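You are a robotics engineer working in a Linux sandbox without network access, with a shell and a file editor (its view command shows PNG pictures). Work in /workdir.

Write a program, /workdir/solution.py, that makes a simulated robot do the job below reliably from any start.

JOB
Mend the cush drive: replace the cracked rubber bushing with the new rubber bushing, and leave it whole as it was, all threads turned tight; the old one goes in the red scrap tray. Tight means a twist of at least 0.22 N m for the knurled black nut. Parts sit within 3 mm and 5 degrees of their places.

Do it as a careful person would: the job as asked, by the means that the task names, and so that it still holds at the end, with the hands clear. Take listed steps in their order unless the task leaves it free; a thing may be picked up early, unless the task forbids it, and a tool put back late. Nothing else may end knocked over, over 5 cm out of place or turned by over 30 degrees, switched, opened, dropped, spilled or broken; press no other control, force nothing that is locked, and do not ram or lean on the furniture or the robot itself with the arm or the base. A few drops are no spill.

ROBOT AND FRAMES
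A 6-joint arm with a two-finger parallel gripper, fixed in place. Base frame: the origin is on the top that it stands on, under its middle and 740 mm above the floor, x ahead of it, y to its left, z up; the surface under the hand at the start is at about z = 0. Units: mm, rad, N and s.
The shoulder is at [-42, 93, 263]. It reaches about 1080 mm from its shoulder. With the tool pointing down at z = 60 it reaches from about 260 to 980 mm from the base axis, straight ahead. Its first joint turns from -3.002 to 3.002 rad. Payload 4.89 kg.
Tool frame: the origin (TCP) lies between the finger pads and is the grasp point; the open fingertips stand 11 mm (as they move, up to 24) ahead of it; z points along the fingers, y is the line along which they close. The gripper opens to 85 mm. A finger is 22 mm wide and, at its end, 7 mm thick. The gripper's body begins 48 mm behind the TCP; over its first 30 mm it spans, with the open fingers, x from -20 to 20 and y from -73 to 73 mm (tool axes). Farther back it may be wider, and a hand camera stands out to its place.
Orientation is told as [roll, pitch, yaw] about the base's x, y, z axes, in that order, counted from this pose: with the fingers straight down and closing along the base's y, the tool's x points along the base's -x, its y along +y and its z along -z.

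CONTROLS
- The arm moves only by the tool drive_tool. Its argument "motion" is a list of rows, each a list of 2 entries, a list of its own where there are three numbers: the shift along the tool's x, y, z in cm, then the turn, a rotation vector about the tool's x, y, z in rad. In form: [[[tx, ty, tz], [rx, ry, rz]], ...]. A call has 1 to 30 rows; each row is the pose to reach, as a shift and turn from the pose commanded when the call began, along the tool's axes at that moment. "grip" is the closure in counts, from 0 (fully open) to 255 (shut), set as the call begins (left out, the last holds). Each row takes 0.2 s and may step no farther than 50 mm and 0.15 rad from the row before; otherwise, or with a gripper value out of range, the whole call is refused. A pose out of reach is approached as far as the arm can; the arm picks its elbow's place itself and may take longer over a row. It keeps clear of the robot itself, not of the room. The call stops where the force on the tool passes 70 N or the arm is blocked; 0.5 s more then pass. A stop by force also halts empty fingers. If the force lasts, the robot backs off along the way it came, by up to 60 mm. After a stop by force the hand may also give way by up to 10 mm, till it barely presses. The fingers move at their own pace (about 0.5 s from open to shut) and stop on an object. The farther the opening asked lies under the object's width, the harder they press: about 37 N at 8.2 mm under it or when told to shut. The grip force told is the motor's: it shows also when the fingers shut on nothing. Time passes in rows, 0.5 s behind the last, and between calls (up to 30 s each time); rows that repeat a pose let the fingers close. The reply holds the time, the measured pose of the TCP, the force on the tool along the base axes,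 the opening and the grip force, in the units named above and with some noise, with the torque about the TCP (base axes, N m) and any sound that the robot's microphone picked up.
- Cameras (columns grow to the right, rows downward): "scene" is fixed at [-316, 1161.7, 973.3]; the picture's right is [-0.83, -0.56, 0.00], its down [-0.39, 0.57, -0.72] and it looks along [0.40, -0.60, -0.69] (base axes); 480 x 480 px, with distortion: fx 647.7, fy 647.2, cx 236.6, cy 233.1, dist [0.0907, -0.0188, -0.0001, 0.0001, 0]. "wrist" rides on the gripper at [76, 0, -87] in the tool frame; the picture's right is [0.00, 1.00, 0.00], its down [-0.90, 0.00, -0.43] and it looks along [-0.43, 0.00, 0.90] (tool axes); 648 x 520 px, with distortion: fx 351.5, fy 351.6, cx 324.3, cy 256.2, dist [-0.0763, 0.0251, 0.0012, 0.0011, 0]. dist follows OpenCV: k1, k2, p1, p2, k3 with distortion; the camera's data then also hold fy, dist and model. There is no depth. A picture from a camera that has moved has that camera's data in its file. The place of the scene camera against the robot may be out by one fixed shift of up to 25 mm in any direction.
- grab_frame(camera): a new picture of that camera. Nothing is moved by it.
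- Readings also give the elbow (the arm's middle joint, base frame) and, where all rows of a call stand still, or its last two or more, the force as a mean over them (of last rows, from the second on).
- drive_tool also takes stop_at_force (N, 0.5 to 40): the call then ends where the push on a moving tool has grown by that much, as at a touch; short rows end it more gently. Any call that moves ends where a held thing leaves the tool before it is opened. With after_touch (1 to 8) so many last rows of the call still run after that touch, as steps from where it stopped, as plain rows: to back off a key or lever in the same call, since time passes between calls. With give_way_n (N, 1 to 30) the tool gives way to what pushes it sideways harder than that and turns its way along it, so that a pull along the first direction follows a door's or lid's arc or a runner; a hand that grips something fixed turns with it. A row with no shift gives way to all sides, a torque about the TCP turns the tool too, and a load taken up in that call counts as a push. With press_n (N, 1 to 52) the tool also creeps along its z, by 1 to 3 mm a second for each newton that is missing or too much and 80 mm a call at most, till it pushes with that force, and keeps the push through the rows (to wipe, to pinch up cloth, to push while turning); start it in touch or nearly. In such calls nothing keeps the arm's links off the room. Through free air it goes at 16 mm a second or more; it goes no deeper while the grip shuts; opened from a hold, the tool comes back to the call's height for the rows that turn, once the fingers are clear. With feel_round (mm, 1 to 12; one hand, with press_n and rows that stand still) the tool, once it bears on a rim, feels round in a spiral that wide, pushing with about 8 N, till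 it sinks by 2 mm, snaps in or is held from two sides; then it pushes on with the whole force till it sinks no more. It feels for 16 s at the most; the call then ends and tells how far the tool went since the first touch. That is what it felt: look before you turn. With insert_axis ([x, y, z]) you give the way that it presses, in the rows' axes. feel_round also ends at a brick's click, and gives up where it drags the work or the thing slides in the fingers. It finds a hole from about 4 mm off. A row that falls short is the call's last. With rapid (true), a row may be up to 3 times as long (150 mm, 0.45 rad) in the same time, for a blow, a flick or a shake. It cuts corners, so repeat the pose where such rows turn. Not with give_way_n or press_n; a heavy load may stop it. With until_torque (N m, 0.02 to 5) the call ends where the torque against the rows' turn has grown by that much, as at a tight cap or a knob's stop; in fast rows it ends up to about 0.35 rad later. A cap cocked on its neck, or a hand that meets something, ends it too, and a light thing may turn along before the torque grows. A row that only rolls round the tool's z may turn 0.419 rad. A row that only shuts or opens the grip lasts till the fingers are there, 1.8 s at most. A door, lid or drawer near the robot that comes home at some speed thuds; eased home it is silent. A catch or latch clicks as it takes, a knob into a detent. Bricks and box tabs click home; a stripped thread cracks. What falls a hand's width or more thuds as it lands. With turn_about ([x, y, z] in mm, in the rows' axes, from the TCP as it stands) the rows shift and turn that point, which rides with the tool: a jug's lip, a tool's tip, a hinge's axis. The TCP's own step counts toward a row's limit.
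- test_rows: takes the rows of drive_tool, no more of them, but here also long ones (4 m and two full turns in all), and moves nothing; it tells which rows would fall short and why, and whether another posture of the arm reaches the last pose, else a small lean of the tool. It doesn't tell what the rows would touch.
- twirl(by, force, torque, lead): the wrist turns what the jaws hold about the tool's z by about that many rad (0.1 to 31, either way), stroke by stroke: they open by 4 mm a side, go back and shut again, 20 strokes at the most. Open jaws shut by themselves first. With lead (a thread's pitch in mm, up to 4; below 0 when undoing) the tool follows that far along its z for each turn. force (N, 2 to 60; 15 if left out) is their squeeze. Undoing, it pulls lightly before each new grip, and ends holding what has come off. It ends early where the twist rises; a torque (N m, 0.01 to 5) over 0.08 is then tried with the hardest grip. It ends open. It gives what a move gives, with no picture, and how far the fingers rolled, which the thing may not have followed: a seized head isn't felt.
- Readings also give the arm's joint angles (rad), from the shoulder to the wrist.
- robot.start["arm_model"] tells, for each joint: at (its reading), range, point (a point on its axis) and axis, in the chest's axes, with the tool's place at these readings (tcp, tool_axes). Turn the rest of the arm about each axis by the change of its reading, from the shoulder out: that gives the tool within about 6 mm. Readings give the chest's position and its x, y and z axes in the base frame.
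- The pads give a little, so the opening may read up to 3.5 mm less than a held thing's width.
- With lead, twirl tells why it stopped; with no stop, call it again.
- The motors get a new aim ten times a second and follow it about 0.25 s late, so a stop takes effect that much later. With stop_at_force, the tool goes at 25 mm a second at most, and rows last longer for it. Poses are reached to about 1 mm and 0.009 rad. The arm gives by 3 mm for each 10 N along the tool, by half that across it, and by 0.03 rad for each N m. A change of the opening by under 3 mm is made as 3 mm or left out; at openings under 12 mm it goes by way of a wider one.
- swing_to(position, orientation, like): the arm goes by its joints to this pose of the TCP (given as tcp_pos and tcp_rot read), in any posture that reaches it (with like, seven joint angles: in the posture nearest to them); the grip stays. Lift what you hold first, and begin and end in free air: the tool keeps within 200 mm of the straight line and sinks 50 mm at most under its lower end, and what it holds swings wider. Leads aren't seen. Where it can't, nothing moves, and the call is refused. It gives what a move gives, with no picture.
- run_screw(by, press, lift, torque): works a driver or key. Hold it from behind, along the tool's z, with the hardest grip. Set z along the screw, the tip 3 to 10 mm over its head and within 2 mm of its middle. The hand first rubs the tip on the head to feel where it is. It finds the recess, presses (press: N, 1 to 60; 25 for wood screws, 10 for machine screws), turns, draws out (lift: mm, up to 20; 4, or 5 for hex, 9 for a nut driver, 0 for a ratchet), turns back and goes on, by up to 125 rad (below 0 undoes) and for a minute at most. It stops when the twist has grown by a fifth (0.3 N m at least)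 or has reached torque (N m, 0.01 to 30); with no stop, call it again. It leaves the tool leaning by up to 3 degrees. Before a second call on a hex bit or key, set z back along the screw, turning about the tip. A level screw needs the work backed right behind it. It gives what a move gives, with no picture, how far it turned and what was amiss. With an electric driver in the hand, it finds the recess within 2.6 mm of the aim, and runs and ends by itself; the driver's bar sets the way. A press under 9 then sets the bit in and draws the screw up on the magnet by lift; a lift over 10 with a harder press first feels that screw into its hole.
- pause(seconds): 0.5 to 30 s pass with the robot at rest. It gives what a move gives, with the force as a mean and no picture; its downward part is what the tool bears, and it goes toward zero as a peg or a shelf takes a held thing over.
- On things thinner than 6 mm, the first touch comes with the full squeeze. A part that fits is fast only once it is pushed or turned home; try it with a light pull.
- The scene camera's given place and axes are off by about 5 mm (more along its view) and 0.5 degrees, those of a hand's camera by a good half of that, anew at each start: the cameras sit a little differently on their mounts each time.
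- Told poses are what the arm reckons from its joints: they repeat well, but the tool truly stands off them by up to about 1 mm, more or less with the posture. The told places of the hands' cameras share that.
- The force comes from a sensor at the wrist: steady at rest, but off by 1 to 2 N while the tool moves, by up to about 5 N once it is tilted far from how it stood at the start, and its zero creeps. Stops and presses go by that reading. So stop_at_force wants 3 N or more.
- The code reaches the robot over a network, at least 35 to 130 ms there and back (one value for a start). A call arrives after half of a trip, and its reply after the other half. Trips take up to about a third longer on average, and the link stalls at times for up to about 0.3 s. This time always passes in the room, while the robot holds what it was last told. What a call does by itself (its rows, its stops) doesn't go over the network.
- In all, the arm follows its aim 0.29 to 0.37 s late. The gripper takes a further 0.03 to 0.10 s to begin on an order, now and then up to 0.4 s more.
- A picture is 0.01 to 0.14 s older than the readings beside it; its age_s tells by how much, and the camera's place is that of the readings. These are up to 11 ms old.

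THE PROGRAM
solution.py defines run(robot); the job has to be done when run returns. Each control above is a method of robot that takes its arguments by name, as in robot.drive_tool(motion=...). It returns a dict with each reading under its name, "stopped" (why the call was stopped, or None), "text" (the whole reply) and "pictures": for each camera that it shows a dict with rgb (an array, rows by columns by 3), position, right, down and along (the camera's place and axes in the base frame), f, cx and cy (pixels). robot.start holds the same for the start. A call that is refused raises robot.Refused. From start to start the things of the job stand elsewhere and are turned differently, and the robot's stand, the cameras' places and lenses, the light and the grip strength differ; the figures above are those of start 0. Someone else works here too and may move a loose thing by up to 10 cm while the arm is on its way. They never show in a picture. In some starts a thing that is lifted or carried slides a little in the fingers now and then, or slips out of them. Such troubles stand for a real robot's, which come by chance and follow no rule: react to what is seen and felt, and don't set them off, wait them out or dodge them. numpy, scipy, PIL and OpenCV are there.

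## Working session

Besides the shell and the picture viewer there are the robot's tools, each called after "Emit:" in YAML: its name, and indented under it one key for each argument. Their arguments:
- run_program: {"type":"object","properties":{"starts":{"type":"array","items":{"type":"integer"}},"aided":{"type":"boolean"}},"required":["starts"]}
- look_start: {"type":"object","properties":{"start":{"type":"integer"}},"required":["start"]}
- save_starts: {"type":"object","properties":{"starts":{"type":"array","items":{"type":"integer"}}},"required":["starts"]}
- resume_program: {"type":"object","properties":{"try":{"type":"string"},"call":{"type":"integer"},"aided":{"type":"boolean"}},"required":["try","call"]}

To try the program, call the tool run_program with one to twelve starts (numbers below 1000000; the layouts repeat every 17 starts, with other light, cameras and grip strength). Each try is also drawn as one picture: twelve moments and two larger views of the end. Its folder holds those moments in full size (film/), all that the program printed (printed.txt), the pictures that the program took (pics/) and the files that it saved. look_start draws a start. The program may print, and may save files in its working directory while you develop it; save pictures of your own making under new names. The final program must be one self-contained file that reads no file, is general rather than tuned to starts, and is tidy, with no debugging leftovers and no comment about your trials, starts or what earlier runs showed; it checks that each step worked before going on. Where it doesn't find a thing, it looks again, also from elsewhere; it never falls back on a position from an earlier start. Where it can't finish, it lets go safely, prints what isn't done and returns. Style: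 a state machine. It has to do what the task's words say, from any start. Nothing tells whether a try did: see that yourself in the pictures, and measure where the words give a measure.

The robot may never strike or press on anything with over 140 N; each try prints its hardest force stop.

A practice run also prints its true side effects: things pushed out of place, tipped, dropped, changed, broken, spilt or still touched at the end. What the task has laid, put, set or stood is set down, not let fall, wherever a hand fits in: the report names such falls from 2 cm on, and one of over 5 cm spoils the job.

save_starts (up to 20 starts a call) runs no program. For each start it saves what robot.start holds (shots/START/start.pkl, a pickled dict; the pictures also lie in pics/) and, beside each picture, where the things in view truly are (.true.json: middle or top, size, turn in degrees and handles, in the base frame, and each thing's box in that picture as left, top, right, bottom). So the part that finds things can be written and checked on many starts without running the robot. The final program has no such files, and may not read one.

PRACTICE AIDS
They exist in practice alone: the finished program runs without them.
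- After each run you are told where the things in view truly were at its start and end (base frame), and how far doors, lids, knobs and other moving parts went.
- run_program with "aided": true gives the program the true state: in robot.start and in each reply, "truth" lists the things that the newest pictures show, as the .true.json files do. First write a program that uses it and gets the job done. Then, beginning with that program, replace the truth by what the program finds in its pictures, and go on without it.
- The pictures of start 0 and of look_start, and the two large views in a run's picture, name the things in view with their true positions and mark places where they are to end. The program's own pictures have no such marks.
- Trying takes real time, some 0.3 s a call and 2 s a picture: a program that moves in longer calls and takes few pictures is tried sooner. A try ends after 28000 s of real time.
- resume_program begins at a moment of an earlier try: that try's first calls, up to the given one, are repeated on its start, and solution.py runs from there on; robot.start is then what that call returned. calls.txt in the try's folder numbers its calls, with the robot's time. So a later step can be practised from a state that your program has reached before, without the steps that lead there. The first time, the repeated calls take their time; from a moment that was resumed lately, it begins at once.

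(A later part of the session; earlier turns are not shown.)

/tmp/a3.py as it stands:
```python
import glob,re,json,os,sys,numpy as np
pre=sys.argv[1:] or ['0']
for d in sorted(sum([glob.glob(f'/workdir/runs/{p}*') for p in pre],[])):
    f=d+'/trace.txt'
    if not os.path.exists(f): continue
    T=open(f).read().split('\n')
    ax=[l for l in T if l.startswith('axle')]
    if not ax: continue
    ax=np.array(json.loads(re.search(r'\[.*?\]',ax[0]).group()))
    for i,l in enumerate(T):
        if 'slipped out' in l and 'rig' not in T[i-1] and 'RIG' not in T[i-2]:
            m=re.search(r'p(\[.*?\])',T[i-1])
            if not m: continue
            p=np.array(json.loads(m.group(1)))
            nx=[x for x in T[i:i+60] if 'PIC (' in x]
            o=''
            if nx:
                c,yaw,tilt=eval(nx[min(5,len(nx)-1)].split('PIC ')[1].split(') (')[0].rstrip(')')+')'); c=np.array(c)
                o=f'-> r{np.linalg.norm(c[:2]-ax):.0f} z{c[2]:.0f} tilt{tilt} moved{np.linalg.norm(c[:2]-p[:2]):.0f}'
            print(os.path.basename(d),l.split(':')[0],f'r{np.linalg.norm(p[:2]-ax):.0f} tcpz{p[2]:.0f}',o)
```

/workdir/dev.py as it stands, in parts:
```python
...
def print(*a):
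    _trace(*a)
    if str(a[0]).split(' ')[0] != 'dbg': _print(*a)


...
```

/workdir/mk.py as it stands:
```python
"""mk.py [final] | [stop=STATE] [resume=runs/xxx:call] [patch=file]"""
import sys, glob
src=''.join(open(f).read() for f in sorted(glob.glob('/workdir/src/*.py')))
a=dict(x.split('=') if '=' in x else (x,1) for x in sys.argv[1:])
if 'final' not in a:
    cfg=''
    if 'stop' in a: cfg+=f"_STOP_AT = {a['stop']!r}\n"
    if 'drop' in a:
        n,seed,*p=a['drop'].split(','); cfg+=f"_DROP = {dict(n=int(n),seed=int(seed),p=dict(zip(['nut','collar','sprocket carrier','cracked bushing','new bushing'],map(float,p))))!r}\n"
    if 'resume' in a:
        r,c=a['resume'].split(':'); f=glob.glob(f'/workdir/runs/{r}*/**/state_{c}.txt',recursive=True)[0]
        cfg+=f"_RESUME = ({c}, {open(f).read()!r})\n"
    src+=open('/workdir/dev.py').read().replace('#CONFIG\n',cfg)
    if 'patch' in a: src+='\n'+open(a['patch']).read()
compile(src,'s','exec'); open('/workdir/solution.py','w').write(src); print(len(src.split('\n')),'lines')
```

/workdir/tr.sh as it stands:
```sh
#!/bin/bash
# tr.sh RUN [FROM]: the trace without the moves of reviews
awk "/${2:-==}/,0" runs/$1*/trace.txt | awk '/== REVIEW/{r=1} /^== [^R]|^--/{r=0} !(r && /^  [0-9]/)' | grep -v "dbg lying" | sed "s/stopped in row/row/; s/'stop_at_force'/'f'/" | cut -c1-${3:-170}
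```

Emit:
run_program:
  starts: [30,31,32,33,34,35,36,37,38]
  aided: true

```text
start 30: the program ran to its end; ended at 538 s after 330 calls; force stops 0; side effects: none; picture: runs/035_start30/film.png
truly, at the start (base frame, mm): new rubber bushing middle [291.0, 696.0, 16.0], turned -148.0 degrees; black rubber bushing middle [185.0, 630.0, 61.0], turned -90.0 degrees; black rubber bushing middle [125.0, 630.0, 61.0], turned -90.0 degrees; gold sprocket carrier middle [155.0, 600.0, 78.0], turned -90.0 degrees; axle collar middle [155.0, 600.0, 108.0], turned -90.0 degrees; knurled black nut middle [155.0, 600.0, 124.0], turned -90.0 degrees; red scrap tray inside top [140.0, 390.0, 4.0], turned -90.0 degrees
truly, at the end (base frame, mm): black rubber bushing middle [185.0, 630.0, 61.0], turned -90.0 degrees; black rubber bushing middle [125.0, 630.0, 61.0], turned -90.0 degrees; gold sprocket carrier middle [155.0, 600.0, 78.0], turned -90.0 degrees; axle collar middle [155.0, 600.0, 108.0], turned -92.0 degrees; knurled black nut middle [155.0, 600.0, 124.0], turned 64.0 degrees; cracked rubber bushing middle [138.0, 389.0, 20.0], turned -90.0 degrees; red scrap tray inside top [140.0, 390.0, 4.0], turned -90.0 degrees; red scrap tray middle [140.0, 390.0, 15.0], turned -90.0 degrees; leaflet middle [487.0, 698.0, 133.0], turned -101.0 degrees; blue brake shoes box middle [-55.0, 820.0, 16.0], turned -88.0 degrees
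The cush drive is mended.

start 31: the program ran to its end; ended at 508 s after 321 calls; force stops 0; side effects: none; picture: runs/035_start31/film.png
truly, at the start (base frame, mm): new rubber bushing middle [348.0, 360.0, 16.0], turned 40.0 degrees; gold sprocket carrier middle [357.0, 491.0, 78.0], turned -135.0 degrees; axle collar middle [357.0, 491.0, 108.0], turned -135.0 degrees; knurled black nut middle [357.0, 491.0, 124.0], turned -135.0 degrees; cracked rubber bushing middle [315.0, 491.0, 61.0], turned -135.0 degrees; red scrap tray inside top [198.0, 354.0, 4.0], turned -135.0 degrees; leaflet middle [488.0, 238.0, 133.0], turned -144.0 degrees; red scrap tray middle [198.0, 354.0, 15.0], turned -135.0 degrees
truly, at the end (base frame, mm): new rubber bushing middle [316.0, 491.0, 61.0], turned -45.0 degrees; gold sprocket carrier middle [357.0, 492.0, 78.0], turned -135.0 degrees; axle collar middle [357.0, 491.0, 108.0], turned -135.0 degrees; knurled black nut middle [357.0, 491.0, 124.0], turned 33.0 degrees; cracked rubber bushing middle [196.0, 352.0, 20.0], turned -135.0 degrees; red scrap tray inside top [198.0, 354.0, 4.0], turned -135.0 degrees; leaflet middle [488.0, 238.0, 133.0], turned -144.0 degrees; red scrap tray middle [198.0, 354.0, 15.0], turned -135.0 degrees; blue brake shoes box middle [364.0, 795.0, 16.0], turned -133.0 degrees
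The cush drive is mended.

start 32: the program ran to its end; ended at 499 s after 323 calls; force stops 0; side effects: none; picture: runs/035_start32/film.png
truly, at the start (base frame, mm): new rubber bushing middle [733.0, -216.0, 16.0], turned -100.0 degrees; black rubber bushing middle [569.0, -322.0, 61.0], turned 135.0 degrees; gold sprocket carrier middle [527.0, -322.0, 78.0], turned 135.0 degrees; axle collar middle [527.0, -322.0, 108.0], turned 135.0 degrees; knurled black nut middle [527.0, -322.0, 124.0], turned 135.0 degrees; red scrap tray inside top [389.0, -163.0, 4.0], turned 135.0 degrees; red scrap tray middle [389.0, -163.0, 15.0], turned 135.0 degrees; leaflet middle [241.0, -437.0, 133.0], turned 128.0 degrees
truly, at the end (base frame, mm): black rubber bushing middle [569.0, -322.0, 61.0], turned 135.0 degrees; gold sprocket carrier middle [527.0, -322.0, 78.0], turned 135.0 degrees; axle collar middle [527.0, -322.0, 108.0], turned 135.0 degrees; knurled black nut middle [527.0, -322.0, 124.0], turned -117.0 degrees; cracked rubber bushing middle [387.0, -162.0, 20.0], turned 135.0 degrees; red scrap tray inside top [389.0, -163.0, 4.0], turned 135.0 degrees; red scrap tray middle [389.0, -163.0, 15.0], turned 135.0 degrees; leaflet middle [241.0, -437.0, 133.0], turned 128.0 degrees; blue brake shoes box middle [831.0, -329.0, 16.0], turned 137.0 degrees
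The cush drive is mended.

start 33: the program ran to its end; ended at 514 s after 325 calls; force stops 0; side effects: none; picture: runs/035_start33/film.png
truly, at the start (base frame, mm): new rubber bushing middle [207.0, 775.0, 16.0], turned -93.0 degrees; black rubber bushing middle [175.0, 580.0, 61.0], turned -90.0 degrees; gold sprocket carrier middle [205.0, 550.0, 78.0], turned -90.0 degrees; axle collar middle [205.0, 550.0, 108.0], turned -90.0 degrees; knurled black nut middle [205.0, 550.0, 124.0], turned -90.0 degrees; red scrap tray inside top [190.0, 340.0, 4.0], turned -90.0 degrees; blue brake shoes box middle [-5.0, 770.0, 16.0], turned -88.0 degrees; leaflet middle [423.0, 497.0, 133.0], turned -90.0 degrees
truly, at the end (base frame, mm): black rubber bushing middle [175.0, 580.0, 61.0], turned -90.0 degrees; gold sprocket carrier middle [205.0, 550.0, 78.0], turned -90.0 degrees; axle collar middle [205.0, 550.0, 108.0], turned -59.0 degrees; knurled black nut middle [205.0, 550.0, 124.0], turned 48.0 degrees; cracked rubber bushing middle [188.0, 340.0, 20.0], turned -90.0 degrees; red scrap tray inside top [190.0, 340.0, 4.0], turned -90.0 degrees; leaflet middle [423.0, 497.0, 133.0], turned -90.0 degrees; red scrap tray middle [190.0, 340.0, 15.0], turned -90.0 degrees; blue brake shoes box middle [-5.0, 770.0, 16.0], turned -88.0 degrees
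The cush drive is mended.

start 34: the program ran to its end; ended at 850 s after 545 calls; force stops 0; side effects: none; picture: runs/035_start34/film.png
truly, at the start (base frame, mm): new rubber bushing middle [278.0, 594.0, 16.0], turned -83.0 degrees; black rubber bushing middle [185.0, 570.0, 61.0], turned -90.0 degrees; gold sprocket carrier middle [155.0, 600.0, 78.0], turned -90.0 degrees; axle collar middle [155.0, 600.0, 108.0], turned -90.0 degrees; knurled black nut middle [155.0, 600.0, 124.0], turned -90.0 degrees; cracked rubber bushing middle [125.0, 570.0, 61.0], turned -90.0 degrees; red scrap tray inside top [140.0, 390.0, 4.0], turned -90.0 degrees; red scrap tray middle [140.0, 390.0, 15.0], turned -90.0 degrees; small yellow marked gear middle [-75.0, 360.0, 9.0], turned -96.0 degrees; blue brake shoes box middle [-55.0, 820.0, 16.0], turned -88.0 degrees
truly, at the end (base frame, mm): new rubber bushing middle [125.0, 570.0, 61.0], turned 124.0 degrees; black rubber bushing middle [185.0, 570.0, 61.0], turned -90.0 degrees; gold sprocket carrier middle [155.0, 600.0, 78.0], turned -90.0 degrees; axle collar middle [155.0, 600.0, 108.0], turned -79.0 degrees; knurled black nut middle [155.0, 600.0, 124.0], turned 80.0 degrees; cracked rubber bushing middle [141.0, 388.0, 20.0], turned -90.0 degrees; red scrap tray inside top [140.0, 390.0, 4.0], turned -90.0 degrees; red scrap tray middle [140.0, 390.0, 15.0], turned -90.0 degrees; leaflet middle [474.0, 552.0, 133.0], turned -81.0 degrees; blue brake shoes box middle [-55.0, 820.0, 16.0], turned -88.0 degrees
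PARK (sprocket carrier): the part slipped out of the fingers
FIT (new bushing): the part slipped out of the fingers
TIP_OVER (new bushing): the part slipped out of the fingers
TIP_OVER (new bushing): the part slipped out of the fingers
FIT (new bushing): the part slipped out of the fingers
PICK_UP (new bushing): it has been moved
The cush drive is mended.

start 35: the program ran to its end; ended at 550 s after 362 calls; force stops 0; side effects: none; picture: runs/035_start35/film.png
truly, at the start (base frame, mm): new rubber bushing middle [671.0, -338.0, 16.0], turned 127.0 degrees; gold sprocket carrier middle [534.0, -315.0, 78.0], turned -45.0 degrees; axle collar middle [534.0, -315.0, 108.0], turned -45.0 degrees; knurled black nut middle [534.0, -315.0, 124.0], turned -45.0 degrees; cracked rubber bushing middle [534.0, -357.0, 61.0], turned -45.0 degrees; red scrap tray inside top [672.0, -474.0, 4.0], turned -45.0 degrees; blue brake shoes box middle [230.0, -308.0, 16.0], turned -43.0 degrees
truly, at the end (base frame, mm): new rubber bushing middle [534.0, -357.0, 61.0], turned 109.0 degrees; gold sprocket carrier middle [534.0, -315.0, 78.0], turned -45.0 degrees; axle collar middle [534.0, -315.0, 108.0], turned 150.0 degrees; knurled black nut middle [534.0, -315.0, 124.0], turned 110.0 degrees; cracked rubber bushing middle [673.0, -474.0, 20.0], turned -45.0 degrees; red scrap tray inside top [672.0, -474.0, 4.0], turned -45.0 degrees; leaflet middle [737.0, -140.0, 133.0], turned -43.0 degrees; red scrap tray middle [672.0, -474.0, 15.0], turned -45.0 degrees; blue brake shoes box middle [230.0, -308.0, 16.0], turned -43.0 degrees
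FIT (collar): the part slipped out of the fingers
The cush drive is mended.

start 36: the program ran to its end; ended at 536 s after 328 calls; force stops 0; side effects: none; picture: runs/035_start36/film.png
truly, at the start (base frame, mm): new rubber bushing middle [261.0, -476.0, 16.0], turned -167.0 degrees; black rubber bushing middle [350.0, -456.0, 61.0], turned -45.0 degrees; gold sprocket carrier middle [392.0, -456.0, 78.0], turned -45.0 degrees; axle collar middle [392.0, -456.0, 108.0], turned -45.0 degrees; knurled black nut middle [392.0, -456.0, 124.0], turned -45.0 degrees; cracked rubber bushing middle [392.0, -498.0, 61.0], turned -45.0 degrees; red scrap tray inside top [530.0, -615.0, 4.0], turned -45.0 degrees; blue brake shoes box middle [88.0, -449.0, 16.0], turned -43.0 degrees
truly, at the end (base frame, mm): new rubber bushing middle [393.0, -498.0, 61.0], turned -102.0 degrees; gold sprocket carrier middle [393.0, -456.0, 78.0], turned -45.0 degrees; axle collar middle [393.0, -456.0, 108.0], turned -45.0 degrees; knurled black nut middle [392.0, -456.0, 124.0], turned 110.0 degrees; cracked rubber bushing middle [532.0, -614.0, 20.0], turned -45.0 degrees; red scrap tray inside top [530.0, -615.0, 4.0], turned -45.0 degrees; leaflet middle [642.0, -342.0, 133.0], turned -53.0 degrees; red scrap tray middle [530.0, -615.0, 15.0], turned -45.0 degrees; blue brake shoes box middle [88.0, -449.0, 16.0], turned -43.0 degrees
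The cush drive is mended.

start 37: the program ran to its end; ended at 525 s after 337 calls; force stops 0; side effects: none; picture: runs/035_start37/film.png
truly, at the start (base frame, mm): new rubber bushing middle [398.0, -404.0, 16.0], turned 25.0 degrees; black rubber bushing middle [576.0, -315.0, 61.0], turned -45.0 degrees; black rubber bushing middle [492.0, -315.0, 61.0], turned -45.0 degrees; gold sprocket carrier middle [534.0, -315.0, 78.0], turned -45.0 degrees; axle collar middle [534.0, -315.0, 108.0], turned -45.0 degrees; knurled black nut middle [534.0, -315.0, 124.0], turned -45.0 degrees; cracked rubber bushing middle [534.0, -357.0, 61.0], turned -45.0 degrees; red scrap tray inside top [672.0, -474.0, 4.0], turned -45.0 degrees; blue brake shoes box middle [230.0, -308.0, 16.0], turned -43.0 degrees; leaflet middle [699.0, -62.0, 133.0], turned -61.0 degrees
truly, at the end (base frame, mm): new rubber bushing middle [534.0, -357.0, 61.0], turned 80.0 degrees; black rubber bushing middle [576.0, -315.0, 61.0], turned -45.0 degrees; black rubber bushing middle [492.0, -315.0, 61.0], turned -45.0 degrees; gold sprocket carrier middle [534.0, -315.0, 78.0], turned -45.0 degrees; axle collar middle [534.0, -315.0, 108.0], turned -60.0 degrees; knurled black nut middle [534.0, -315.0, 124.0], turned 48.0 degrees; cracked rubber bushing middle [674.0, -474.0, 20.0], turned -45.0 degrees; red scrap tray inside top [672.0, -474.0, 4.0], turned -45.0 degrees; leaflet middle [699.0, -62.0, 133.0], turned -61.0 degrees; red scrap tray middle [672.0, -474.0, 15.0], turned -45.0 degrees; blue brake shoes box middle [230.0, -308.0, 16.0], turned -43.0 degrees
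The cush drive is mended.

start 38: the program ran to its end; ended at 542 s after 323 calls; force stops 0; side effects: none; picture: runs/035_start38/film.png
truly, at the start (base frame, mm): new rubber bushing middle [650.0, -351.0, 16.0], turned 18.0 degrees; black rubber bushing middle [449.0, -357.0, 61.0], turned 135.0 degrees; black rubber bushing middle [491.0, -399.0, 61.0], turned 135.0 degrees; black rubber bushing middle [533.0, -357.0, 61.0], turned 135.0 degrees; gold sprocket carrier middle [491.0, -357.0, 78.0], turned 135.0 degrees; axle collar middle [491.0, -357.0, 108.0], turned 135.0 degrees; knurled black nut middle [491.0, -357.0, 124.0], turned 135.0 degrees; red scrap tray inside top [354.0, -198.0, 4.0], turned 135.0 degrees; leaflet middle [231.0, -452.0, 133.0], turned 117.0 degrees
truly, at the end (base frame, mm): black rubber bushing middle [491.0, -399.0, 61.0], turned 135.0 degrees; black rubber bushing middle [533.0, -357.0, 61.0], turned 135.0 degrees; gold sprocket carrier middle [491.0, -357.0, 78.0], turned 135.0 degrees; axle collar middle [491.0, -357.0, 108.0], turned 135.0 degrees; knurled black nut middle [491.0, -357.0, 124.0], turned -58.0 degrees; cracked rubber bushing middle [352.0, -198.0, 20.0], turned 135.0 degrees; red scrap tray inside top [354.0, -198.0, 4.0], turned 135.0 degrees; leaflet middle [231.0, -452.0, 133.0], turned 117.0 degrees; red scrap tray middle [354.0, -198.0, 15.0], turned 135.0 degrees; blue brake shoes box middle [795.0, -364.0, 16.0], turned 137.0 degrees
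The cush drive is mended.
```

```bash
cd /workdir && python3 /tmp/a3.py 035 && grep -v "^  [0-9]* t\|PIC\|dbg lying" runs/035_start34/trace.txt | awk '/== PARK sprocket/,0' | cut -c1-170 | head -120
```

```text
035_start34 PARK (sprocket carrier) r191 tcpz104 -> r171 z21 tilt0 moved21
035_start34 FIT (new bushing) r123 tcpz97 -> r178 z14 tilt90 moved88
035_start34 TIP_OVER (new bushing) r174 tcpz94 -> r181 z14 tilt90 moved86
035_start34 TIP_OVER (new bushing) r131 tcpz91 -> r180 z14 tilt90 moved163
035_start34 FIT (new bushing) r51 tcpz120 -> r105 z16 tilt180 moved60
035_start35 FIT (collar) r97 tcpz137 -> r184 z9 tilt180 moved91
== PARK sprocket carrier (after call 107)
PARK (sprocket carrier): the part slipped out of the fingers
== RECOVER sprocket carrier (after call 108)
== REVIEW sprocket carrier (after call 111)
dbg seat 0.12 [ 1.   1.  34.5]
-- sprocket carrier LOST UPRIGHT [155.1 599.8] foot 57.0 yaw 0 goal BENCH tries 2 (after call 127)
== SEARCH sprocket carrier (after call 127)
dbg leaning 0.0 0.0 [-13.8 623.6  39.5] 0.4 32 centre [-13.9 623.6  18.5]
-- sprocket carrier BENCH UPRIGHT [-13.7 623.6] foot 0.0 yaw 21 goal BENCH tries 2 (after call 136)
-- cracked bushing HOME UPRIGHT None foot 0.0 yaw 0 goal TRAY tries 0 (after call 136)
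== FIND_CRACKED cracked bushing (after call 136)
dbg warmth [-0.5899999737739563, -0.5899999737739563, -0.23000000417232513, -0.6000000238418579]
-- cracked bushing HOME UPRIGHT [125.2 569.7] foot 45.0 yaw 0 goal TRAY tries 0 (after call 136)
== TAKE_OUT cracked bushing (after call 136)
-- cracked bushing HAND UPRIGHT [125.2 569.7] foot 45.0 yaw 0 goal TRAY tries 0 (after call 144)
== SCRAP cracked bushing (after call 144)
== REVIEW cracked bushing (after call 149)
dbg seat 0.19 [-1.  0. 18.]
dbg stray 0.86 [140.1 389.8  18. ]
-- cracked bushing TRAY LYING [140.1 389.8] foot 4.0 yaw -0 goal TRAY tries 1 (after call 166)
-- new bushing BENCH UPRIGHT [279.  593.8] foot 0.0 yaw 0 goal HOME tries 0 (after call 166)
dbg make_out 1.0 -0.57 -0.77 Sighting(xy=array([277.7, 593.7]), stance=<Stance.UPRIGHT: 1>, yaw=0.0)
dbg hover 1.0 [-0.6  0.1]
-- new bushing HAND UPRIGHT [277.7 593.7] foot 0.0 yaw 0 goal HOME tries 0 (after call 173)
== FIT new bushing (after call 173)
FIT (new bushing): the part slipped out of the fingers
== RECOVER new bushing (after call 175)
== REVIEW new bushing (after call 178)
dbg seat 0.19 [-1.   0.  18.5]
dbg stray 0.99 [320.1 674.8  12. ]
dbg make_out 0.1 -0.64 -0.97 Sighting(xy=array([318.1, 671.8]), stance=<Stance.LYING: 2>, yaw=np.float64(1.0471975511965976))
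-- new bushing BENCH LYING [318.1 671.8] foot 0.0 yaw 60 goal HOME tries 2 (after call 197)
dbg make_out 0.33 -0.64 -0.96 Sighting(xy=array([318.1, 671.8]), stance=<Stance.LYING: 2>, yaw=np.float64(1.0471975511965976))
== TIP_OVER new bushing (after call 200)
TIP_OVER (new bushing): the part slipped out of the fingers
== RECOVER new bushing (after call 209)
== REVIEW new bushing (after call 212)
dbg seat 0.18 [-1.  0. 18.]
dbg stray 0.99 [269.1 740.8  18. ]
dbg make_out 0.15 -0.6 -0.74 Sighting(xy=array([269.1, 739.8]), stance=<Stance.LYING: 2>, yaw=np.float64(1.3962634015954636))
-- new bushing BENCH LYING [269.1 739.8] foot 0.0 yaw 80 goal HOME tries 4 (after call 230)
dbg make_out 0.21 -0.59 -0.92 Sighting(xy=array([270.1, 739.8]), stance=<Stance.LYING: 2>, yaw=np.float64(1.3962634015954636))
== TIP_OVER new bushing (after call 235)
TIP_OVER (new bushing): the part slipped out of the fingers
== RECOVER new bushing (after call 245)
== REVIEW new bushing (after call 248)
dbg seat 0.18 [-1.  0. 18.]
dbg stray 0.99 [314.1 689.8  12. ]
dbg make_out 0.17 -0.62 -0.92 Sighting(xy=array([313.1, 687.8]), stance=<Stance.LYING: 2>, yaw=np.float64(1.2217304763960306))
-- new bushing BENCH LYING [313.1 687.8] foot 0.0 yaw 70 goal HOME tries 6 (after call 267)
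dbg make_out 0.15 -0.62 -0.86 Sighting(xy=array([312.1, 687.8]), stance=<Stance.LYING: 2>, yaw=np.float64(1.2217304763960306))
== TIP_OVER new bushing (after call 270)
== REVIEW new bushing (after call 288)
dbg seat 0.2 [-1.   0.  18.5]
dbg stray 0.98 [272.1 452.8  18. ]
dbg make_out 1.0 -0.57 -0.72 Sighting(xy=array([270. , 453.3]), stance=<Stance.UPRIGHT: 1>, yaw=0.0)
-- new bushing BENCH UPRIGHT [270.  453.3] foot 0.0 yaw 0 goal HOME tries 7 (after call 306)
dbg make_out 1.0 -0.57 -0.73 Sighting(xy=array([270.1, 453.4]), stance=<Stance.UPRIGHT: 1>, yaw=0.0)
dbg hover 1.0 [-0.3  0.1]
-- new bushing HAND UPRIGHT [270.1 453.4] foot 0.0 yaw 0 goal HOME tries 7 (after call 313)
== FIT new bushing (after call 313)
FIT (new bushing): the part slipped out of the fingers
== RECOVER new bushing (after call 316)
== REVIEW new bushing (after call 319)
dbg seat 0.19 [-1.  0. 18.]
dbg stray 0.94 [179.1 497.8  18. ]
-- new bushing ASTRAY LYING [179.1 497.8] foot 4.0 yaw 0 goal HOME tries 9 (after call 335)
== FISH_OUT new bushing (after call 335)
-- new bushing HAND LYING [179.1 497.8] foot 4.0 yaw 0 goal BENCH tries 9 (after call 341)
== PARK new bushing (after call 341)
== REVIEW new bushing (after call 346)
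dbg seat 0.2 [-1.  0. 18.]
dbg stray 0.98 [272.1 449.8  18. ]
dbg make_out 1.0 -0.57 -0.73 Sighting(xy=array([270.3, 452.1]), stance=<Stance.UPRIGHT: 1>, yaw=0.0)
-- new bushing BENCH UPRIGHT [270.3 452.1] foot 0.0 yaw 0 goal BENCH tries 10 (after call 365)
-- new bushing BENCH UPRIGHT [270.3 452.1] foot 0.0 yaw 0 goal HOME tries 10 (after call 365)
dbg make_out 1.0 -0.57 -0.71 Sighting(xy=array([270.6, 452.4]), stance=<Stance.UPRIGHT: 1>, yaw=0.0)
dbg hover 0.0 [ 2.4 -3.2]
== RECOVER new bushing (after call 370)
== REVIEW new bushing (after call 373)
dbg seat 0.18 [-1.  0. 18.]
dbg stray 0.96 [239.1 377.8  18. ]
dbg make_out 1.0 -0.58 -0.78 Sighting(xy=array([238.8, 377. ]), stance=<Stance.UPRIGHT: 1>, yaw=0.0)
-- new bushing BENCH UPRIGHT [238.8 377. ] foot 0.0 yaw 0 goal HOME tries 12 (after call 391)
dbg make_out 1.0 -0.58 -0.73 Sighting(xy=array([238.8, 377.1]), stance=<Stance.UPRIGHT: 1>, yaw=0.0)
dbg hover 1.0 [-0.5  0.4]
-- new bushing HAND UPRIGHT [238.8 377.1] foot 0.0 yaw 0 goal HOME tries 12 (after call 398)
== FIT new bushing (after call 398)
== REVIEW new bushing (after call 407)
dbg seat 0.93 [0.  0.  0.5]
-- new bushing HOME UPRIGHT [125.2 569.7] foot 45.5 yaw -85 goal HOME tries 13 (after call 424)
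-- sprocket carrier BENCH UPRIGHT [-13.7 623.6] foot 0.0 yaw 21 goal HOME tries 2 (after call 424)
dbg hover 1.0 [-0.   0.5]
-- sprocket carrier HAND UPRIGHT [-13.7 623.7] foot 0.0 yaw 21 goal HOME tries 2 (after call 432)
== FIT sprocket carrier (after call 432)
dbg line up 1 -0.011
== REVIEW sprocket carrier (after call 440)
dbg seat 0.81 [ 0.   0.  -0.5]
-- sprocket carrier HOME UPRIGHT [155.1 599.8] foot 56.5 yaw 0 goal HOME tries 3 (after call 456)
-- collar BENCH UPRIGHT [ 11.7 487.7] foot 0.0 yaw 0 goal HOME tries 1 (after call 456)
dbg make_out 0.98 -0.57 0.11 Sighting(xy=array([ 11.4, 488. ]), stance=<Stance.UPRIGHT: 1>, yaw=0.0)
dbg hover 0.88 [-0.1 -0.4]
-- collar HAND UPRIGHT [ 11.4 488. ] foot 0.0 yaw 0 goal HOME tries 1 (after call 463)
== FIT collar (after call 463)
== REVIEW collar (after call 470)
dbg seat 0.88 [0.  0.  1.5]
-- collar HOME UPRIGHT [155.1 599.8] foot 100.5 yaw -0 goal HOME tries 2 (after call 486)
-- nut BENCH UPRIGHT [155.5 752. ] foot 0.0 yaw 0 goal HOME tries 1 (after call 486)
dbg make_out 1.0 -0.6 -0.55 Sighting(xy=array([155.2, 752.1]), stance=<Stance.UPRIGHT: 1>, yaw=0.0)
dbg hover 0.77 [0.  0.2]
-- nut HAND UPRIGHT [155.2 752.1] foot 0.0 yaw 0 goal HOME tries 1 (after call 493)
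== FIT nut (after call 493)
== START_THREAD nut (after call 498)
== TIGHTEN nut (after call 503)
== REVIEW nut (after call 530)
dbg seat 0.92 [0.  0.  0.5]
-- nut HOME UPRIGHT [155.1 599.8] foot 117.5 yaw -82 goal HOME tries 2 (after call 545)
The cush drive is mended.
```

```bash
cd /workdir && ./tr.sh 035_start34 "after call 200" 200 | head -42; cat runs/035_start34/printed.txt | tail -5
```

```text
== TIP_OVER new bushing (after call 200)
  201 t315.4 2r {'grip': 125} p[317.7,671.7,116.7] r[-0.002,0.002,-0.086] q1.1 F[-0.51,0.6,0.54] T0.01 w42.0  
  202 t316.7 3r  p[317.8,672.2,184.1] r[0.0,0.002,-0.086] q1.1 F[-0.5,0.2,0.2] T-0.01 w42.0  
  203 t318.3 4r  p[317.8,672.2,183.9] r[0.0,0.002,1.045] q-0.0 F[-0.2,0.1,-0.4] T0.0 w42.0  
  204 t319.8 4r  p[317.9,672.2,150.0] r[0.0,0.002,1.045] q-0.0 F[-0.1,-0.3,0.7] T-0.01 w42.0  
  205 t321.4 4r  p[315.7,667.5,118.9] r[0.0,-0.354,1.045] q-0.0 F[1.3,-0.7,0.3] T0.06 w42.0  
  206 t325.7 2r {'f': 6} p[315.6,667.7,29.4] r[0.0,-0.354,1.045] q-0.0 F[0.8,-1.2,0.4] T0.07 w42.0  
  207 t327.8 2r {'grip': 255} p[315.6,667.6,29.3] r[0.0,-0.354,1.045] q-0.0 F[0.79,-1.24,0.39] T0.06 w28.0  
  208 t329.7 1r {'f': 15} p[315.5,667.6,59.2] r[0.0,-0.354,1.045] q-0.0 F[0.7,-0.6,-1.5] T0.04 w28.0  
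  209 t331.0 4r  p[315.1,667.6,94.2] r[0.004,-0.003,1.043] q-0.0 F[-0.4,-0.1,0.0] T0.0 w0.0 row 4: the held thing left the tool; the commanded pose is now the measured one 
TIP_OVER (new bushing): the part slipped out of the fingers
== RECOVER new bushing (after call 209)
  210 t332.4 2r {'grip': 231} p[315.1,667.8,94.2] r[0.004,-0.003,1.043] q-0.0 F[-0.4,-0.17,0.19] T0.0 w8.0  
  211 t333.5 2r  p[315.1,668.1,134.4] r[0.004,-0.003,1.043] q-0.0 F[-0.4,-0.2,0.0] T-0.01 w8.0  
  212 t334.9 3r  p[314.8,667.6,184.4] r[0.0,0.001,1.044] q-0.0 F[-0.3,0.0,-0.2] T-0.01 w8.0  
== REVIEW new bushing (after call 212)
dbg seat 0.18 [-1.  0. 18.]
dbg stray 0.99 [269.1 740.8  18. ]
dbg make_out 0.15 -0.6 -0.74 Sighting(xy=array([269.1, 739.8]), stance=<Stance.LYING: 2>, yaw=np.float64(1.3962634015954636))
-- new bushing BENCH LYING [269.1 739.8] foot 0.0 yaw 80 goal HOME tries 4 (after call 230)
== PICK_UP new bushing (after call 230)
  231 t359.9 2r {'grip': 131} p[269.0,740.6,116.7] r[-0.002,0.0,2.791] q-1.7 F[-0.19,-0.15,0.75] T0.02 w41.5  
  232 t361.2 3r  p[269.0,740.9,183.9] r[-0.002,0.0,2.791] q-1.7 F[-0.2,-0.2,-0.2] T0.0 w41.5  
  233 t362.8 4r  p[269.0,741.0,183.6] r[-0.002,0.0,-2.438] q-2.7 F[0.0,-0.1,0.2] T0.0 w41.5  
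  234 t364.5 5r  p[268.9,740.1,117.0] r[-0.002,0.0,-2.44] q-2.7 F[-0.4,-0.3,0.8] T0.01 w41.5  
  235 PIC ([269.0, 740.0, 14.0], -7.0, 90)
dbg make_out 0.21 -0.59 -0.92 Sighting(xy=array([270.1, 739.8]), stance=<Stance.LYING: 2>, yaw=np.float64(1.3962634015954636))
== TIP_OVER new bushing (after call 235)
  236 t366.0 2r {'grip': 125} p[268.9,740.1,117.0] r[-0.002,0.0,-2.44] q-2.7 F[-0.49,-0.22,0.67] T0.01 w41.5  
  237 t367.3 3r  p[268.7,739.8,184.0] r[-0.002,0.0,-2.44] q-2.7 F[-0.4,-0.2,-0.3] T-0.01 w41.5  
  238 t369.5 7r  p[268.9,739.7,183.7] r[-0.004,0.0,1.396] q-0.3 F[-0.5,-0.1,-0.3] T0.01 w41.5  
  239 t371.0 4r  p[270.2,739.8,149.9] r[-0.004,0.0,1.398] q-0.3 F[-0.3,0.3,0.7] T0.01 w41.5  
  240 t372.6 4r  p[268.3,734.1,119.1] r[0.0,-0.349,1.398] q-0.3 F[0.8,-1.0,-0.3] T0.05 w41.5  
  241 t376.9 2r {'f': 6} p[268.4,734.3,28.9] r[0.0,-0.347,1.398] q-0.3 F[0.8,-1.0,0.1] T0.06 w41.5  
  242 t378.3 2r {'grip': 255} p[268.4,734.3,28.9] r[0.0,-0.347,1.398] q-0.3 F[0.47,-0.9,0.27] T0.04 w27.2  
  243 t380.2 1r {'f': 15} p[268.4,734.0,59.4] r[0.0,-0.347,1.398] q-0.3 F[1.0,-0.9,-1.7] T0.05 w27.2  
  244 t381.8 4r  p[268.3,734.2,94.4] r[0.0,0.002,1.398] q-0.3 F[0.0,0.1,-1.1] T0.0 w27.2  
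  245 t385.5 23r  p[267.3,532.0,91.1] r[0.003,0.0,1.224] q-0.3 F[-0.2,0.1,0.2] T0.03 w0.0 row 16: the held thing left the tool; the commanded pose is now the measured one 
TIP_OVER (new bushing): the part slipped out of the fingers
== RECOVER new bushing (after call 245)
  246 t386.9 2r {'grip': 231} p[267.5,531.8,91.2] r[0.003,0.0,1.224] q-0.3 F[-0.48,0.28,0.31] T0.01 w8.0  
  247 t388.0 2r  p[267.5,531.5,131.7] r[0.003,0.0,1.224] q-0.3 F[-0.1,0.5,0.2] T0.0 w8.0  
TIP_OVER (new bushing): the part slipped out of the fingers
TIP_OVER (new bushing): the part slipped out of the fingers
FIT (new bushing): the part slipped out of the fingers
PICK_UP (new bushing): it has been moved
The cush drive is mended.
```

```bash
cd /workdir && python3 mk.py drop=5,1,0.5,0.6,0.4,0.5,0.5
```

```text
1637 lines
```

Emit:
run_program:
  starts: [39,40,41,42,43,44,45,46,47]
  aided: true

```text
start 39: the program ran to its end; ended at 869 s after 541 calls; force stops 0; side effects: none; picture: runs/036_start39/film.png
truly, at the start (base frame, mm): new rubber bushing middle [463.0, -138.0, 16.0], turned -42.0 degrees; black rubber bushing middle [570.0, -174.0, 61.0], turned 0.0 degrees; gold sprocket carrier middle [600.0, -145.0, 78.0], turned 0.0 degrees; axle collar middle [600.0, -145.0, 108.0], turned 0.0 degrees; knurled black nut middle [600.0, -145.0, 124.0], turned 0.0 degrees; red scrap tray inside top [810.0, -160.0, 4.0], turned 0.0 degrees; blue brake shoes box middle [380.0, -355.0, 16.0], turned 2.0 degrees
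truly, at the end (base frame, mm): black rubber bushing middle [570.0, -174.0, 61.0], turned 0.0 degrees; gold sprocket carrier middle [600.0, -145.0, 78.0], turned 0.0 degrees; axle collar middle [600.0, -145.0, 108.0], turned 0.0 degrees; knurled black nut middle [600.0, -145.0, 124.0], turned 139.0 degrees; cracked rubber bushing middle [811.0, -160.0, 20.0], turned 0.0 degrees; red scrap tray inside top [810.0, -160.0, 4.0], turned 0.0 degrees; red scrap tray middle [810.0, -160.0, 15.0], turned 0.0 degrees; leaflet middle [709.0, 156.0, 133.0], turned 7.0 degrees; blue brake shoes box middle [380.0, -355.0, 16.0], turned 2.0 degrees
RIG dropped new bushing at r118 foot65 tilt0.40
FIT (new bushing): the part slipped out of the fingers
PICK_UP (new bushing): it has been moved
RIG dropped new bushing at r111 foot73 tilt0.51
FIT (new bushing): the part slipped out of the fingers
RIG dropped new bushing at r114 foot69 tilt0.00
FIT (new bushing): the part slipped out of the fingers
The cush drive is mended.

start 40: the program ran to its end; ended at 871 s after 570 calls; force stops 0; side effects: none; picture: runs/036_start40/film.png
truly, at the start (base frame, mm): new rubber bushing middle [311.0, -394.0, 16.0], turned -98.0 degrees; black rubber bushing middle [414.0, -392.0, 61.0], turned 135.0 degrees; black rubber bushing middle [498.0, -392.0, 61.0], turned 135.0 degrees; gold sprocket carrier middle [456.0, -392.0, 78.0], turned 135.0 degrees; axle collar middle [456.0, -392.0, 108.0], turned 135.0 degrees; knurled black nut middle [456.0, -392.0, 124.0], turned 135.0 degrees; red scrap tray inside top [318.0, -233.0, 4.0], turned 135.0 degrees; leaflet middle [240.0, -617.0, 133.0], turned 133.0 degrees; red scrap tray middle [318.0, -233.0, 15.0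], turned 135.0 degrees
truly, at the end (base frame, mm): black rubber bushing middle [498.0, -392.0, 61.0], turned 135.0 degrees; gold sprocket carrier middle [456.0, -392.0, 78.0], turned 135.0 degrees; axle collar middle [456.0, -392.0, 108.0], turned -67.0 degrees; knurled black nut middle [456.0, -392.0, 124.0], turned -58.0 degrees; cracked rubber bushing middle [332.0, -217.0, 18.0], turned 116.0 degrees; red scrap tray inside top [317.0, -231.0, 4.0], turned 136.0 degrees; red scrap tray middle [317.0, -231.0, 15.0], turned 136.0 degrees; leaflet middle [240.0, -617.0, 133.0], turned 133.0 degrees; blue brake shoes box middle [760.0, -400.0, 16.0], turned 137.0 degrees
RIG dropped collar at r83 foot112 tilt0.00
PARK (collar): the part slipped out of the fingers
RIG dropped cracked bushing at r114 foot71 tilt0.17
SCRAP (cracked bushing): the part slipped out of the fingers
FISH_OUT (cracked bushing): the fingers missed it
FISH_OUT (cracked bushing): the fingers missed it
FISH_OUT (cracked bushing): the fingers missed it
RIG dropped cracked bushing at r172 foot50 tilt0.27
SCRAP (cracked bushing): the part slipped out of the fingers
RIG dropped collar at r49 foot142 tilt0.00
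FIT (collar): the part slipped out of the fingers
RIG dropped collar at r106 foot100 tilt0.00
FIT (collar): the part slipped out of the fingers
The cush drive is mended.

start 41: the program ran to its end; ended at 225 s after 149 calls; force stops 0; side effects: cd nut on the floor; picture: runs/036_start41/film.png
truly, at the start (base frame, mm): new rubber bushing middle [525.0, -417.0, 16.0], turned -74.0 degrees; black rubber bushing middle [379.0, -357.0, 61.0], turned 135.0 degrees; black rubber bushing middle [463.0, -357.0, 61.0], turned 135.0 degrees; gold sprocket carrier middle [421.0, -357.0, 78.0], turned 135.0 degrees; axle collar middle [421.0, -357.0, 108.0], turned 135.0 degrees; knurled black nut middle [421.0, -357.0, 124.0], turned 135.0 degrees; red scrap tray inside top [283.0, -198.0, 4.0], turned 135.0 degrees; leaflet middle [247.0, -491.0, 133.0], turned 136.0 degrees
truly, at the end (base frame, mm): new rubber bushing middle [525.0, -417.0, 16.0], turned -74.0 degrees; black rubber bushing middle [463.0, -357.0, 61.0], turned 135.0 degrees; gold sprocket carrier middle [421.0, -357.0, 78.0], turned 135.0 degrees; axle collar middle [421.0, -357.0, 108.0], turned 135.0 degrees; red scrap tray inside top [283.0, -198.0, 4.0], turned 135.0 degrees; leaflet middle [247.0, -491.0, 133.0], turned 136.0 degrees
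RIG dropped nut at r67 foot114 tilt0.00
PARK (nut): the part slipped out of the fingers
SEARCH (nut): it is nowhere to be seen within reach
SEARCH (nut): it is nowhere to be seen within reach
Not done: the nut was to be on the bench, and is out of sight.
Not done: the collar was to be on the bench, and is home in the drive.
Not done: the sprocket carrier was to be on the bench, and is home in the drive.
Not done: the cracked bushing was to be in the scrap tray, and is home in the drive.
Not done: the new bushing was to be home in the drive, and is on the bench.
Not done: the sprocket carrier was to be home in the drive, and is home in the drive.
Not done: the collar was to be home in the drive, and is home in the drive.
Not done: the nut was to be home in the drive, and is out of sight.

start 42: the program ran to its end; ended at 307 s after 203 calls; force stops 0; side effects: none; picture: runs/036_start42/film.png
truly, at the start (base frame, mm): new rubber bushing middle [257.0, -360.0, 16.0], turned -82.0 degrees; black rubber bushing middle [463.0, -357.0, 61.0], turned 135.0 degrees; gold sprocket carrier middle [421.0, -357.0, 78.0], turned 135.0 degrees; axle collar middle [421.0, -357.0, 108.0], turned 135.0 degrees; knurled black nut middle [421.0, -357.0, 124.0], turned 135.0 degrees; red scrap tray inside top [283.0, -198.0, 4.0], turned 135.0 degrees; leaflet middle [139.0, -546.0, 133.0], turned 148.0 degrees; red scrap tray middle [283.0, -198.0, 15.0], turned 135.0 degrees
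truly, at the end (base frame, mm): new rubber bushing middle [257.0, -360.0, 16.0], turned -82.0 degrees; black rubber bushing middle [421.0, -399.0, 61.0], turned 135.0 degrees; black rubber bushing middle [463.0, -357.0, 61.0], turned 135.0 degrees; gold sprocket carrier middle [421.0, -357.0, 78.0], turned 135.0 degrees; axle collar middle [994.0, -503.0, 13.0], turned 144.0 degrees; knurled black nut middle [549.0, -446.0, 7.0], turned -140.0 degrees; red scrap tray inside top [283.0, -198.0, 4.0], turned 135.0 degrees
TAKE_OUT (collar): the part slipped out of the fingers
RIG dropped collar at r23 foot145 tilt0.00
PARK (collar): the part slipped out of the fingers
SEARCH (collar): it is nowhere to be seen within reach
SEARCH (collar): it is nowhere to be seen within reach
Not done: the collar was to be on the bench, and is out of sight.
Not done: the sprocket carrier was to be on the bench, and is home in the drive.
Not done: the cracked bushing was to be in the scrap tray, and is home in the drive.
Not done: the new bushing was to be home in the drive, and is on the bench.
Not done: the sprocket carrier was to be home in the drive, and is home in the drive.
Not done: the collar was to be home in the drive, and is out of sight.
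Not done: the nut was to be home in the drive, and is on the bench.

start 43: the program ran to its end; ended at 637 s after 417 calls; force stops 0; side effects: none; picture: runs/036_start43/film.png
truly, at the start (base frame, mm): new rubber bushing middle [561.0, -194.0, 16.0], turned 79.0 degrees; gold sprocket carrier middle [534.0, -315.0, 78.0], turned -45.0 degrees; axle collar middle [534.0, -315.0, 108.0], turned -45.0 degrees; knurled black nut middle [534.0, -315.0, 124.0], turned -45.0 degrees; cracked rubber bushing middle [534.0, -357.0, 61.0], turned -45.0 degrees; red scrap tray inside top [672.0, -474.0, 4.0], turned -45.0 degrees; leaflet middle [812.0, -148.0, 133.0], turned -62.0 degrees
truly, at the end (base frame, mm): new rubber bushing middle [534.0, -357.0, 61.0], turned 81.0 degrees; gold sprocket carrier middle [534.0, -315.0, 78.0], turned -45.0 degrees; axle collar middle [534.0, -315.0, 108.0], turned -46.0 degrees; knurled black nut middle [534.0, -315.0, 124.0], turned -41.0 degrees; cracked rubber bushing middle [674.0, -474.0, 20.0], turned -45.0 degrees; red scrap tray inside top [672.0, -474.0, 4.0], turned -45.0 degrees; red scrap tray middle [672.0, -474.0, 15.0], turned -45.0 degrees; leaflet middle [812.0, -148.0, 133.0], turned -62.0 degrees; blue brake shoes box middle [230.0, -308.0, 16.0], turned -43.0 degrees
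RIG dropped nut at r62 foot118 tilt0.00
PARK (nut): the part slipped out of the fingers
PICK_UP (new bushing): it has been moved
RIG dropped new bushing at r108 foot78 tilt0.00
FIT (new bushing): the part slipped out of the fingers
The cush drive is mended.

start 44: the program ran to its end; ended at 1865 s after 1101 calls; force stops 0; side effects: none; picture: runs/036_start44/film.png
truly, at the start (base frame, mm): new rubber bushing middle [893.0, -121.0, 16.0], turned -179.0 degrees; black rubber bushing middle [630.0, -85.0, 61.0], turned 180.0 degrees; black rubber bushing middle [630.0, -25.0, 61.0], turned 180.0 degrees; gold sprocket carrier middle [600.0, -55.0, 78.0], turned 180.0 degrees; axle collar middle [600.0, -55.0, 108.0], turned 180.0 degrees; knurled black nut middle [600.0, -55.0, 124.0], turned 180.0 degrees; red scrap tray inside top [390.0, -40.0, 4.0], turned 180.0 degrees; leaflet middle [660.0, -318.0, 133.0], turned 174.0 degrees; red scrap tray middle [390.0, -40.0, 15.0], turned 180.0 degrees
truly, at the end (base frame, mm): black rubber bushing middle [629.0, -86.0, 61.0], turned 180.0 degrees; black rubber bushing middle [629.0, -26.0, 61.0], turned 180.0 degrees; gold sprocket carrier middle [600.0, -55.0, 78.0], turned 180.0 degrees; axle collar middle [600.0, -55.0, 108.0], turned -78.0 degrees; knurled black nut middle [600.0, -55.0, 124.0], turned 12.0 degrees; cracked rubber bushing middle [385.0, -38.0, 20.0], turned 162.0 degrees; red scrap tray inside top [390.0, -40.0, 4.0], turned 180.0 degrees; leaflet middle [659.0, -321.0, 133.0], turned 174.0 degrees; red scrap tray middle [390.0, -40.0, 15.0], turned 180.0 degrees; blue brake shoes box middle [820.0, 155.0, 16.0], turned -178.0 degrees
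RIG dropped nut at r9 foot144 tilt0.00
PARK (nut): the part slipped out of the fingers
RIG dropped nut at r98 foot111 tilt0.00
PARK (nut): the part slipped out of the fingers
RIG dropped collar at r113 foot85 tilt0.75
PARK (collar): the part slipped out of the fingers
RIG dropped cracked bushing at r125 foot56 tilt0.39
SCRAP (cracked bushing): the part slipped out of the fingers
RIG dropped cracked bushing at r142 foot50 tilt0.41
SCRAP (cracked bushing): the part slipped out of the fingers
TIP_OVER (nut): stopped in row 2: the arm was blocked (forearm on something outside); the commanded pose is now the measured one
The cush drive is mended.

start 45: the program ran to its end; ended at 1121 s after 728 calls; force stops 0; side effects: none; picture: runs/036_start45/film.png
truly, at the start (base frame, mm): new rubber bushing middle [745.0, 52.0, 16.0], turned -122.0 degrees; black rubber bushing middle [630.0, 125.0, 61.0], turned -180.0 degrees; gold sprocket carrier middle [600.0, 95.0, 78.0], turned -180.0 degrees; axle collar middle [600.0, 95.0, 108.0], turned -180.0 degrees; knurled black nut middle [600.0, 95.0, 124.0], turned -180.0 degrees; cracked rubber bushing middle [570.0, 125.0, 61.0], turned -180.0 degrees; red scrap tray inside top [390.0, 110.0, 4.0], turned -180.0 degrees; small yellow marked gear middle [360.0, 325.0, 9.0], turned 175.0 degrees; red scrap tray middle [390.0, 110.0, 15.0], turned -180.0 degrees; blue brake shoes box middle [820.0, 305.0, 16.0], turned -178.0 degrees
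truly, at the end (base frame, mm): black rubber bushing middle [630.0, 124.0, 61.0], turned 180.0 degrees; gold sprocket carrier middle [600.0, 95.0, 78.0], turned -90.0 degrees; axle collar middle [600.0, 95.0, 108.0], turned 124.0 degrees; knurled black nut middle [600.0, 95.0, 124.0], turned -50.0 degrees; cracked rubber bushing middle [387.0, 110.0, 20.0], turned -180.0 degrees; red scrap tray inside top [390.0, 110.0, 4.0], turned 180.0 degrees; leaflet middle [690.0, -174.0, 133.0], turned -165.0 degrees; red scrap tray middle [390.0, 110.0, 15.0], turned 180.0 degrees; blue brake shoes box middle [820.0, 305.0, 16.0], turned -178.0 degrees
PARK (collar): the part slipped out of the fingers
RIG dropped collar at r133 foot51 tilt0.00
PARK (collar): the part slipped out of the fingers
RIG dropped sprocket carrier at r94 foot87 tilt0.00
PARK (sprocket carrier): the part slipped out of the fingers
RIG dropped sprocket carrier at r210 foot50 tilt0.00
PARK (sprocket carrier): the part slipped out of the fingers
RIG dropped new bushing at r108 foot78 tilt0.00
FIT (new bushing): the part slipped out of the fingers
TIP_OVER (collar): the part slipped out of the fingers
PICK_UP (collar): it has been moved
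FIT (nut): the part slipped out of the fingers
FIT (nut): the part slipped out of the fingers
RIG dropped nut at r10 foot145 tilt0.00
FIT (nut): the part slipped out of the fingers
PARK (nut): the part slipped out of the fingers
FISH_OUT (nut): it sticks
The cush drive is mended.

start 46: the program ran to its end; ended at 290 s after 181 calls; force stops 0; side effects: none; picture: runs/036_start46/film.png
truly, at the start (base frame, mm): new rubber bushing middle [645.0, -273.0, 16.0], turned 76.0 degrees; black rubber bushing middle [492.0, -399.0, 61.0], turned 135.0 degrees; black rubber bushing middle [534.0, -357.0, 61.0], turned 135.0 degrees; gold sprocket carrier middle [492.0, -357.0, 78.0], turned 135.0 degrees; axle collar middle [492.0, -357.0, 108.0], turned 135.0 degrees; knurled black nut middle [492.0, -357.0, 124.0], turned 135.0 degrees; cracked rubber bushing middle [492.0, -315.0, 61.0], turned 135.0 degrees; red scrap tray inside top [354.0, -198.0, 4.0], turned 135.0 degrees; small yellow marked gear middle [484.0, -25.0, 9.0], turned 130.0 degrees; red scrap tray middle [354.0, -198.0, 15.0], turned 135.0 degrees
truly, at the end (base frame, mm): new rubber bushing middle [645.0, -273.0, 16.0], turned 76.0 degrees; black rubber bushing middle [492.0, -399.0, 61.0], turned 135.0 degrees; black rubber bushing middle [534.0, -357.0, 61.0], turned 135.0 degrees; gold sprocket carrier middle [492.0, -357.0, 78.0], turned 135.0 degrees; axle collar middle [637.0, -963.0, 13.0], turned -81.0 degrees; knurled black nut middle [612.0, -458.0, 7.0], turned -143.0 degrees; red scrap tray inside top [354.0, -198.0, 4.0], turned 135.0 degrees; leaflet middle [312.0, -566.0, 133.0], turned 118.0 degrees
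RIG dropped collar at r50 foot144 tilt0.24
PARK (collar): the part slipped out of the fingers
SEARCH (collar): it is nowhere to be seen within reach
SEARCH (collar): it is nowhere to be seen within reach
Not done: the collar was to be on the bench, and is out of sight.
Not done: the sprocket carrier was to be on the bench, and is home in the drive.
Not done: the cracked bushing was to be in the scrap tray, and is home in the drive.
Not done: the new bushing was to be home in the drive, and is on the bench.
Not done: the sprocket carrier was to be home in the drive, and is home in the drive.
Not done: the collar was to be home in the drive, and is out of sight.
Not done: the nut was to be home in the drive, and is on the bench.

start 47: the program ran to its end; ended at 1026 s after 684 calls; force stops 0; side effects: none; picture: runs/036_start47/film.png
truly, at the start (base frame, mm): new rubber bushing middle [291.0, 696.0, 16.0], turned -148.0 degrees; black rubber bushing middle [185.0, 630.0, 61.0], turned -90.0 degrees; black rubber bushing middle [125.0, 630.0, 61.0], turned -90.0 degrees; gold sprocket carrier middle [155.0, 600.0, 78.0], turned -90.0 degrees; axle collar middle [155.0, 600.0, 108.0], turned -90.0 degrees; knurled black nut middle [155.0, 600.0, 124.0], turned -90.0 degrees; cracked rubber bushing middle [125.0, 570.0, 61.0], turned -90.0 degrees; red scrap tray inside top [140.0, 390.0, 4.0], turned -90.0 degrees; small yellow marked gear middle [-75.0, 360.0, 9.0], turned -96.0 degrees
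truly, at the end (base frame, mm): black rubber bushing middle [185.0, 629.0, 61.0], turned -90.0 degrees; black rubber bushing middle [125.0, 630.0, 61.0], turned -90.0 degrees; gold sprocket carrier middle [155.0, 600.0, 78.0], turned -91.0 degrees; axle collar middle [155.0, 600.0, 108.0], turned -152.0 degrees; knurled black nut middle [155.0, 600.0, 124.0], turned 72.0 degrees; cracked rubber bushing middle [142.0, 389.0, 20.0], turned -90.0 degrees; red scrap tray inside top [140.0, 390.0, 4.0], turned -90.0 degrees; red scrap tray middle [140.0, 390.0, 15.0], turned -90.0 degrees; leaflet middle [514.0, 687.0, 133.0], turned -95.0 degrees; blue brake shoes box middle [-55.0, 820.0, 16.0], turned -88.0 degrees
RIG dropped new bushing at r167 foot44 tilt0.11
FIT (new bushing): the part slipped out of the fingers
RIG dropped new bushing at r176 foot29 tilt0.00
FIT (new bushing): the part slipped out of the fingers
RIG dropped new bushing at r48 foot126 tilt0.00
FIT (new bushing): the part slipped out of the fingers
RIG dropped new bushing at r75 foot87 tilt0.00
FIT (new bushing): the part slipped out of the fingers
RIG dropped collar at r11 foot145 tilt0.00
FIT (collar): the part slipped out of the fingers
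The cush drive is mended.
```

```bash
cd /workdir && ls runs/036_start42 runs/036_start42/film | head -40 && python3 - <<'E'
import cv2,glob,numpy as np
ims=[]
for s in (41,42,46):
    f=sorted(glob.glob(f'/workdir/runs/036_start{s}/film/*'))
    for k in (f[-1],f[-2]):
        im=cv2.imread(k); print(k,im.shape); ims.append(cv2.resize(im,(480,int(480*im.shape[0]/im.shape[1]))))
h=max(i.shape[0] for i in ims); ims=[cv2.copyMakeBorder(i,0,h-i.shape[0],0,0,0) for i in ims]
cv2.imwrite('/workdir/view/a.png',np.vstack([np.hstack(ims[0::2]),np.hstack(ims[1::2])]))
E
```

```text
runs/036_start42:
calls.txt
film
film.png
log.jsonl
moves.jsonl
pics
printed.txt
solution.py
state_122.txt
state_17.txt
state_170.txt
state_69.txt
state_94.txt
trace.txt

runs/036_start42/film:
00_0s.png
01_18s.png
02_38s.png
03_67s.png
04_85s.png
05_104s.png
06_127s.png
07_151s.png
08_179s.png
09_225s.png
10_264s.png
11_307s.png
/workdir/runs/036_start41/film/11_225s.png (400, 640, 3)
/workdir/runs/036_start41/film/10_197s.png (400, 640, 3)
/workdir/runs/036_start42/film/11_307s.png (400, 640, 3)
/workdir/runs/036_start42/film/10_264s.png (400, 640, 3)
/workdir/runs/036_start46/film/11_290s.png (400, 640, 3)
/workdir/runs/036_start46/film/10_253s.png (400, 640, 3)
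```

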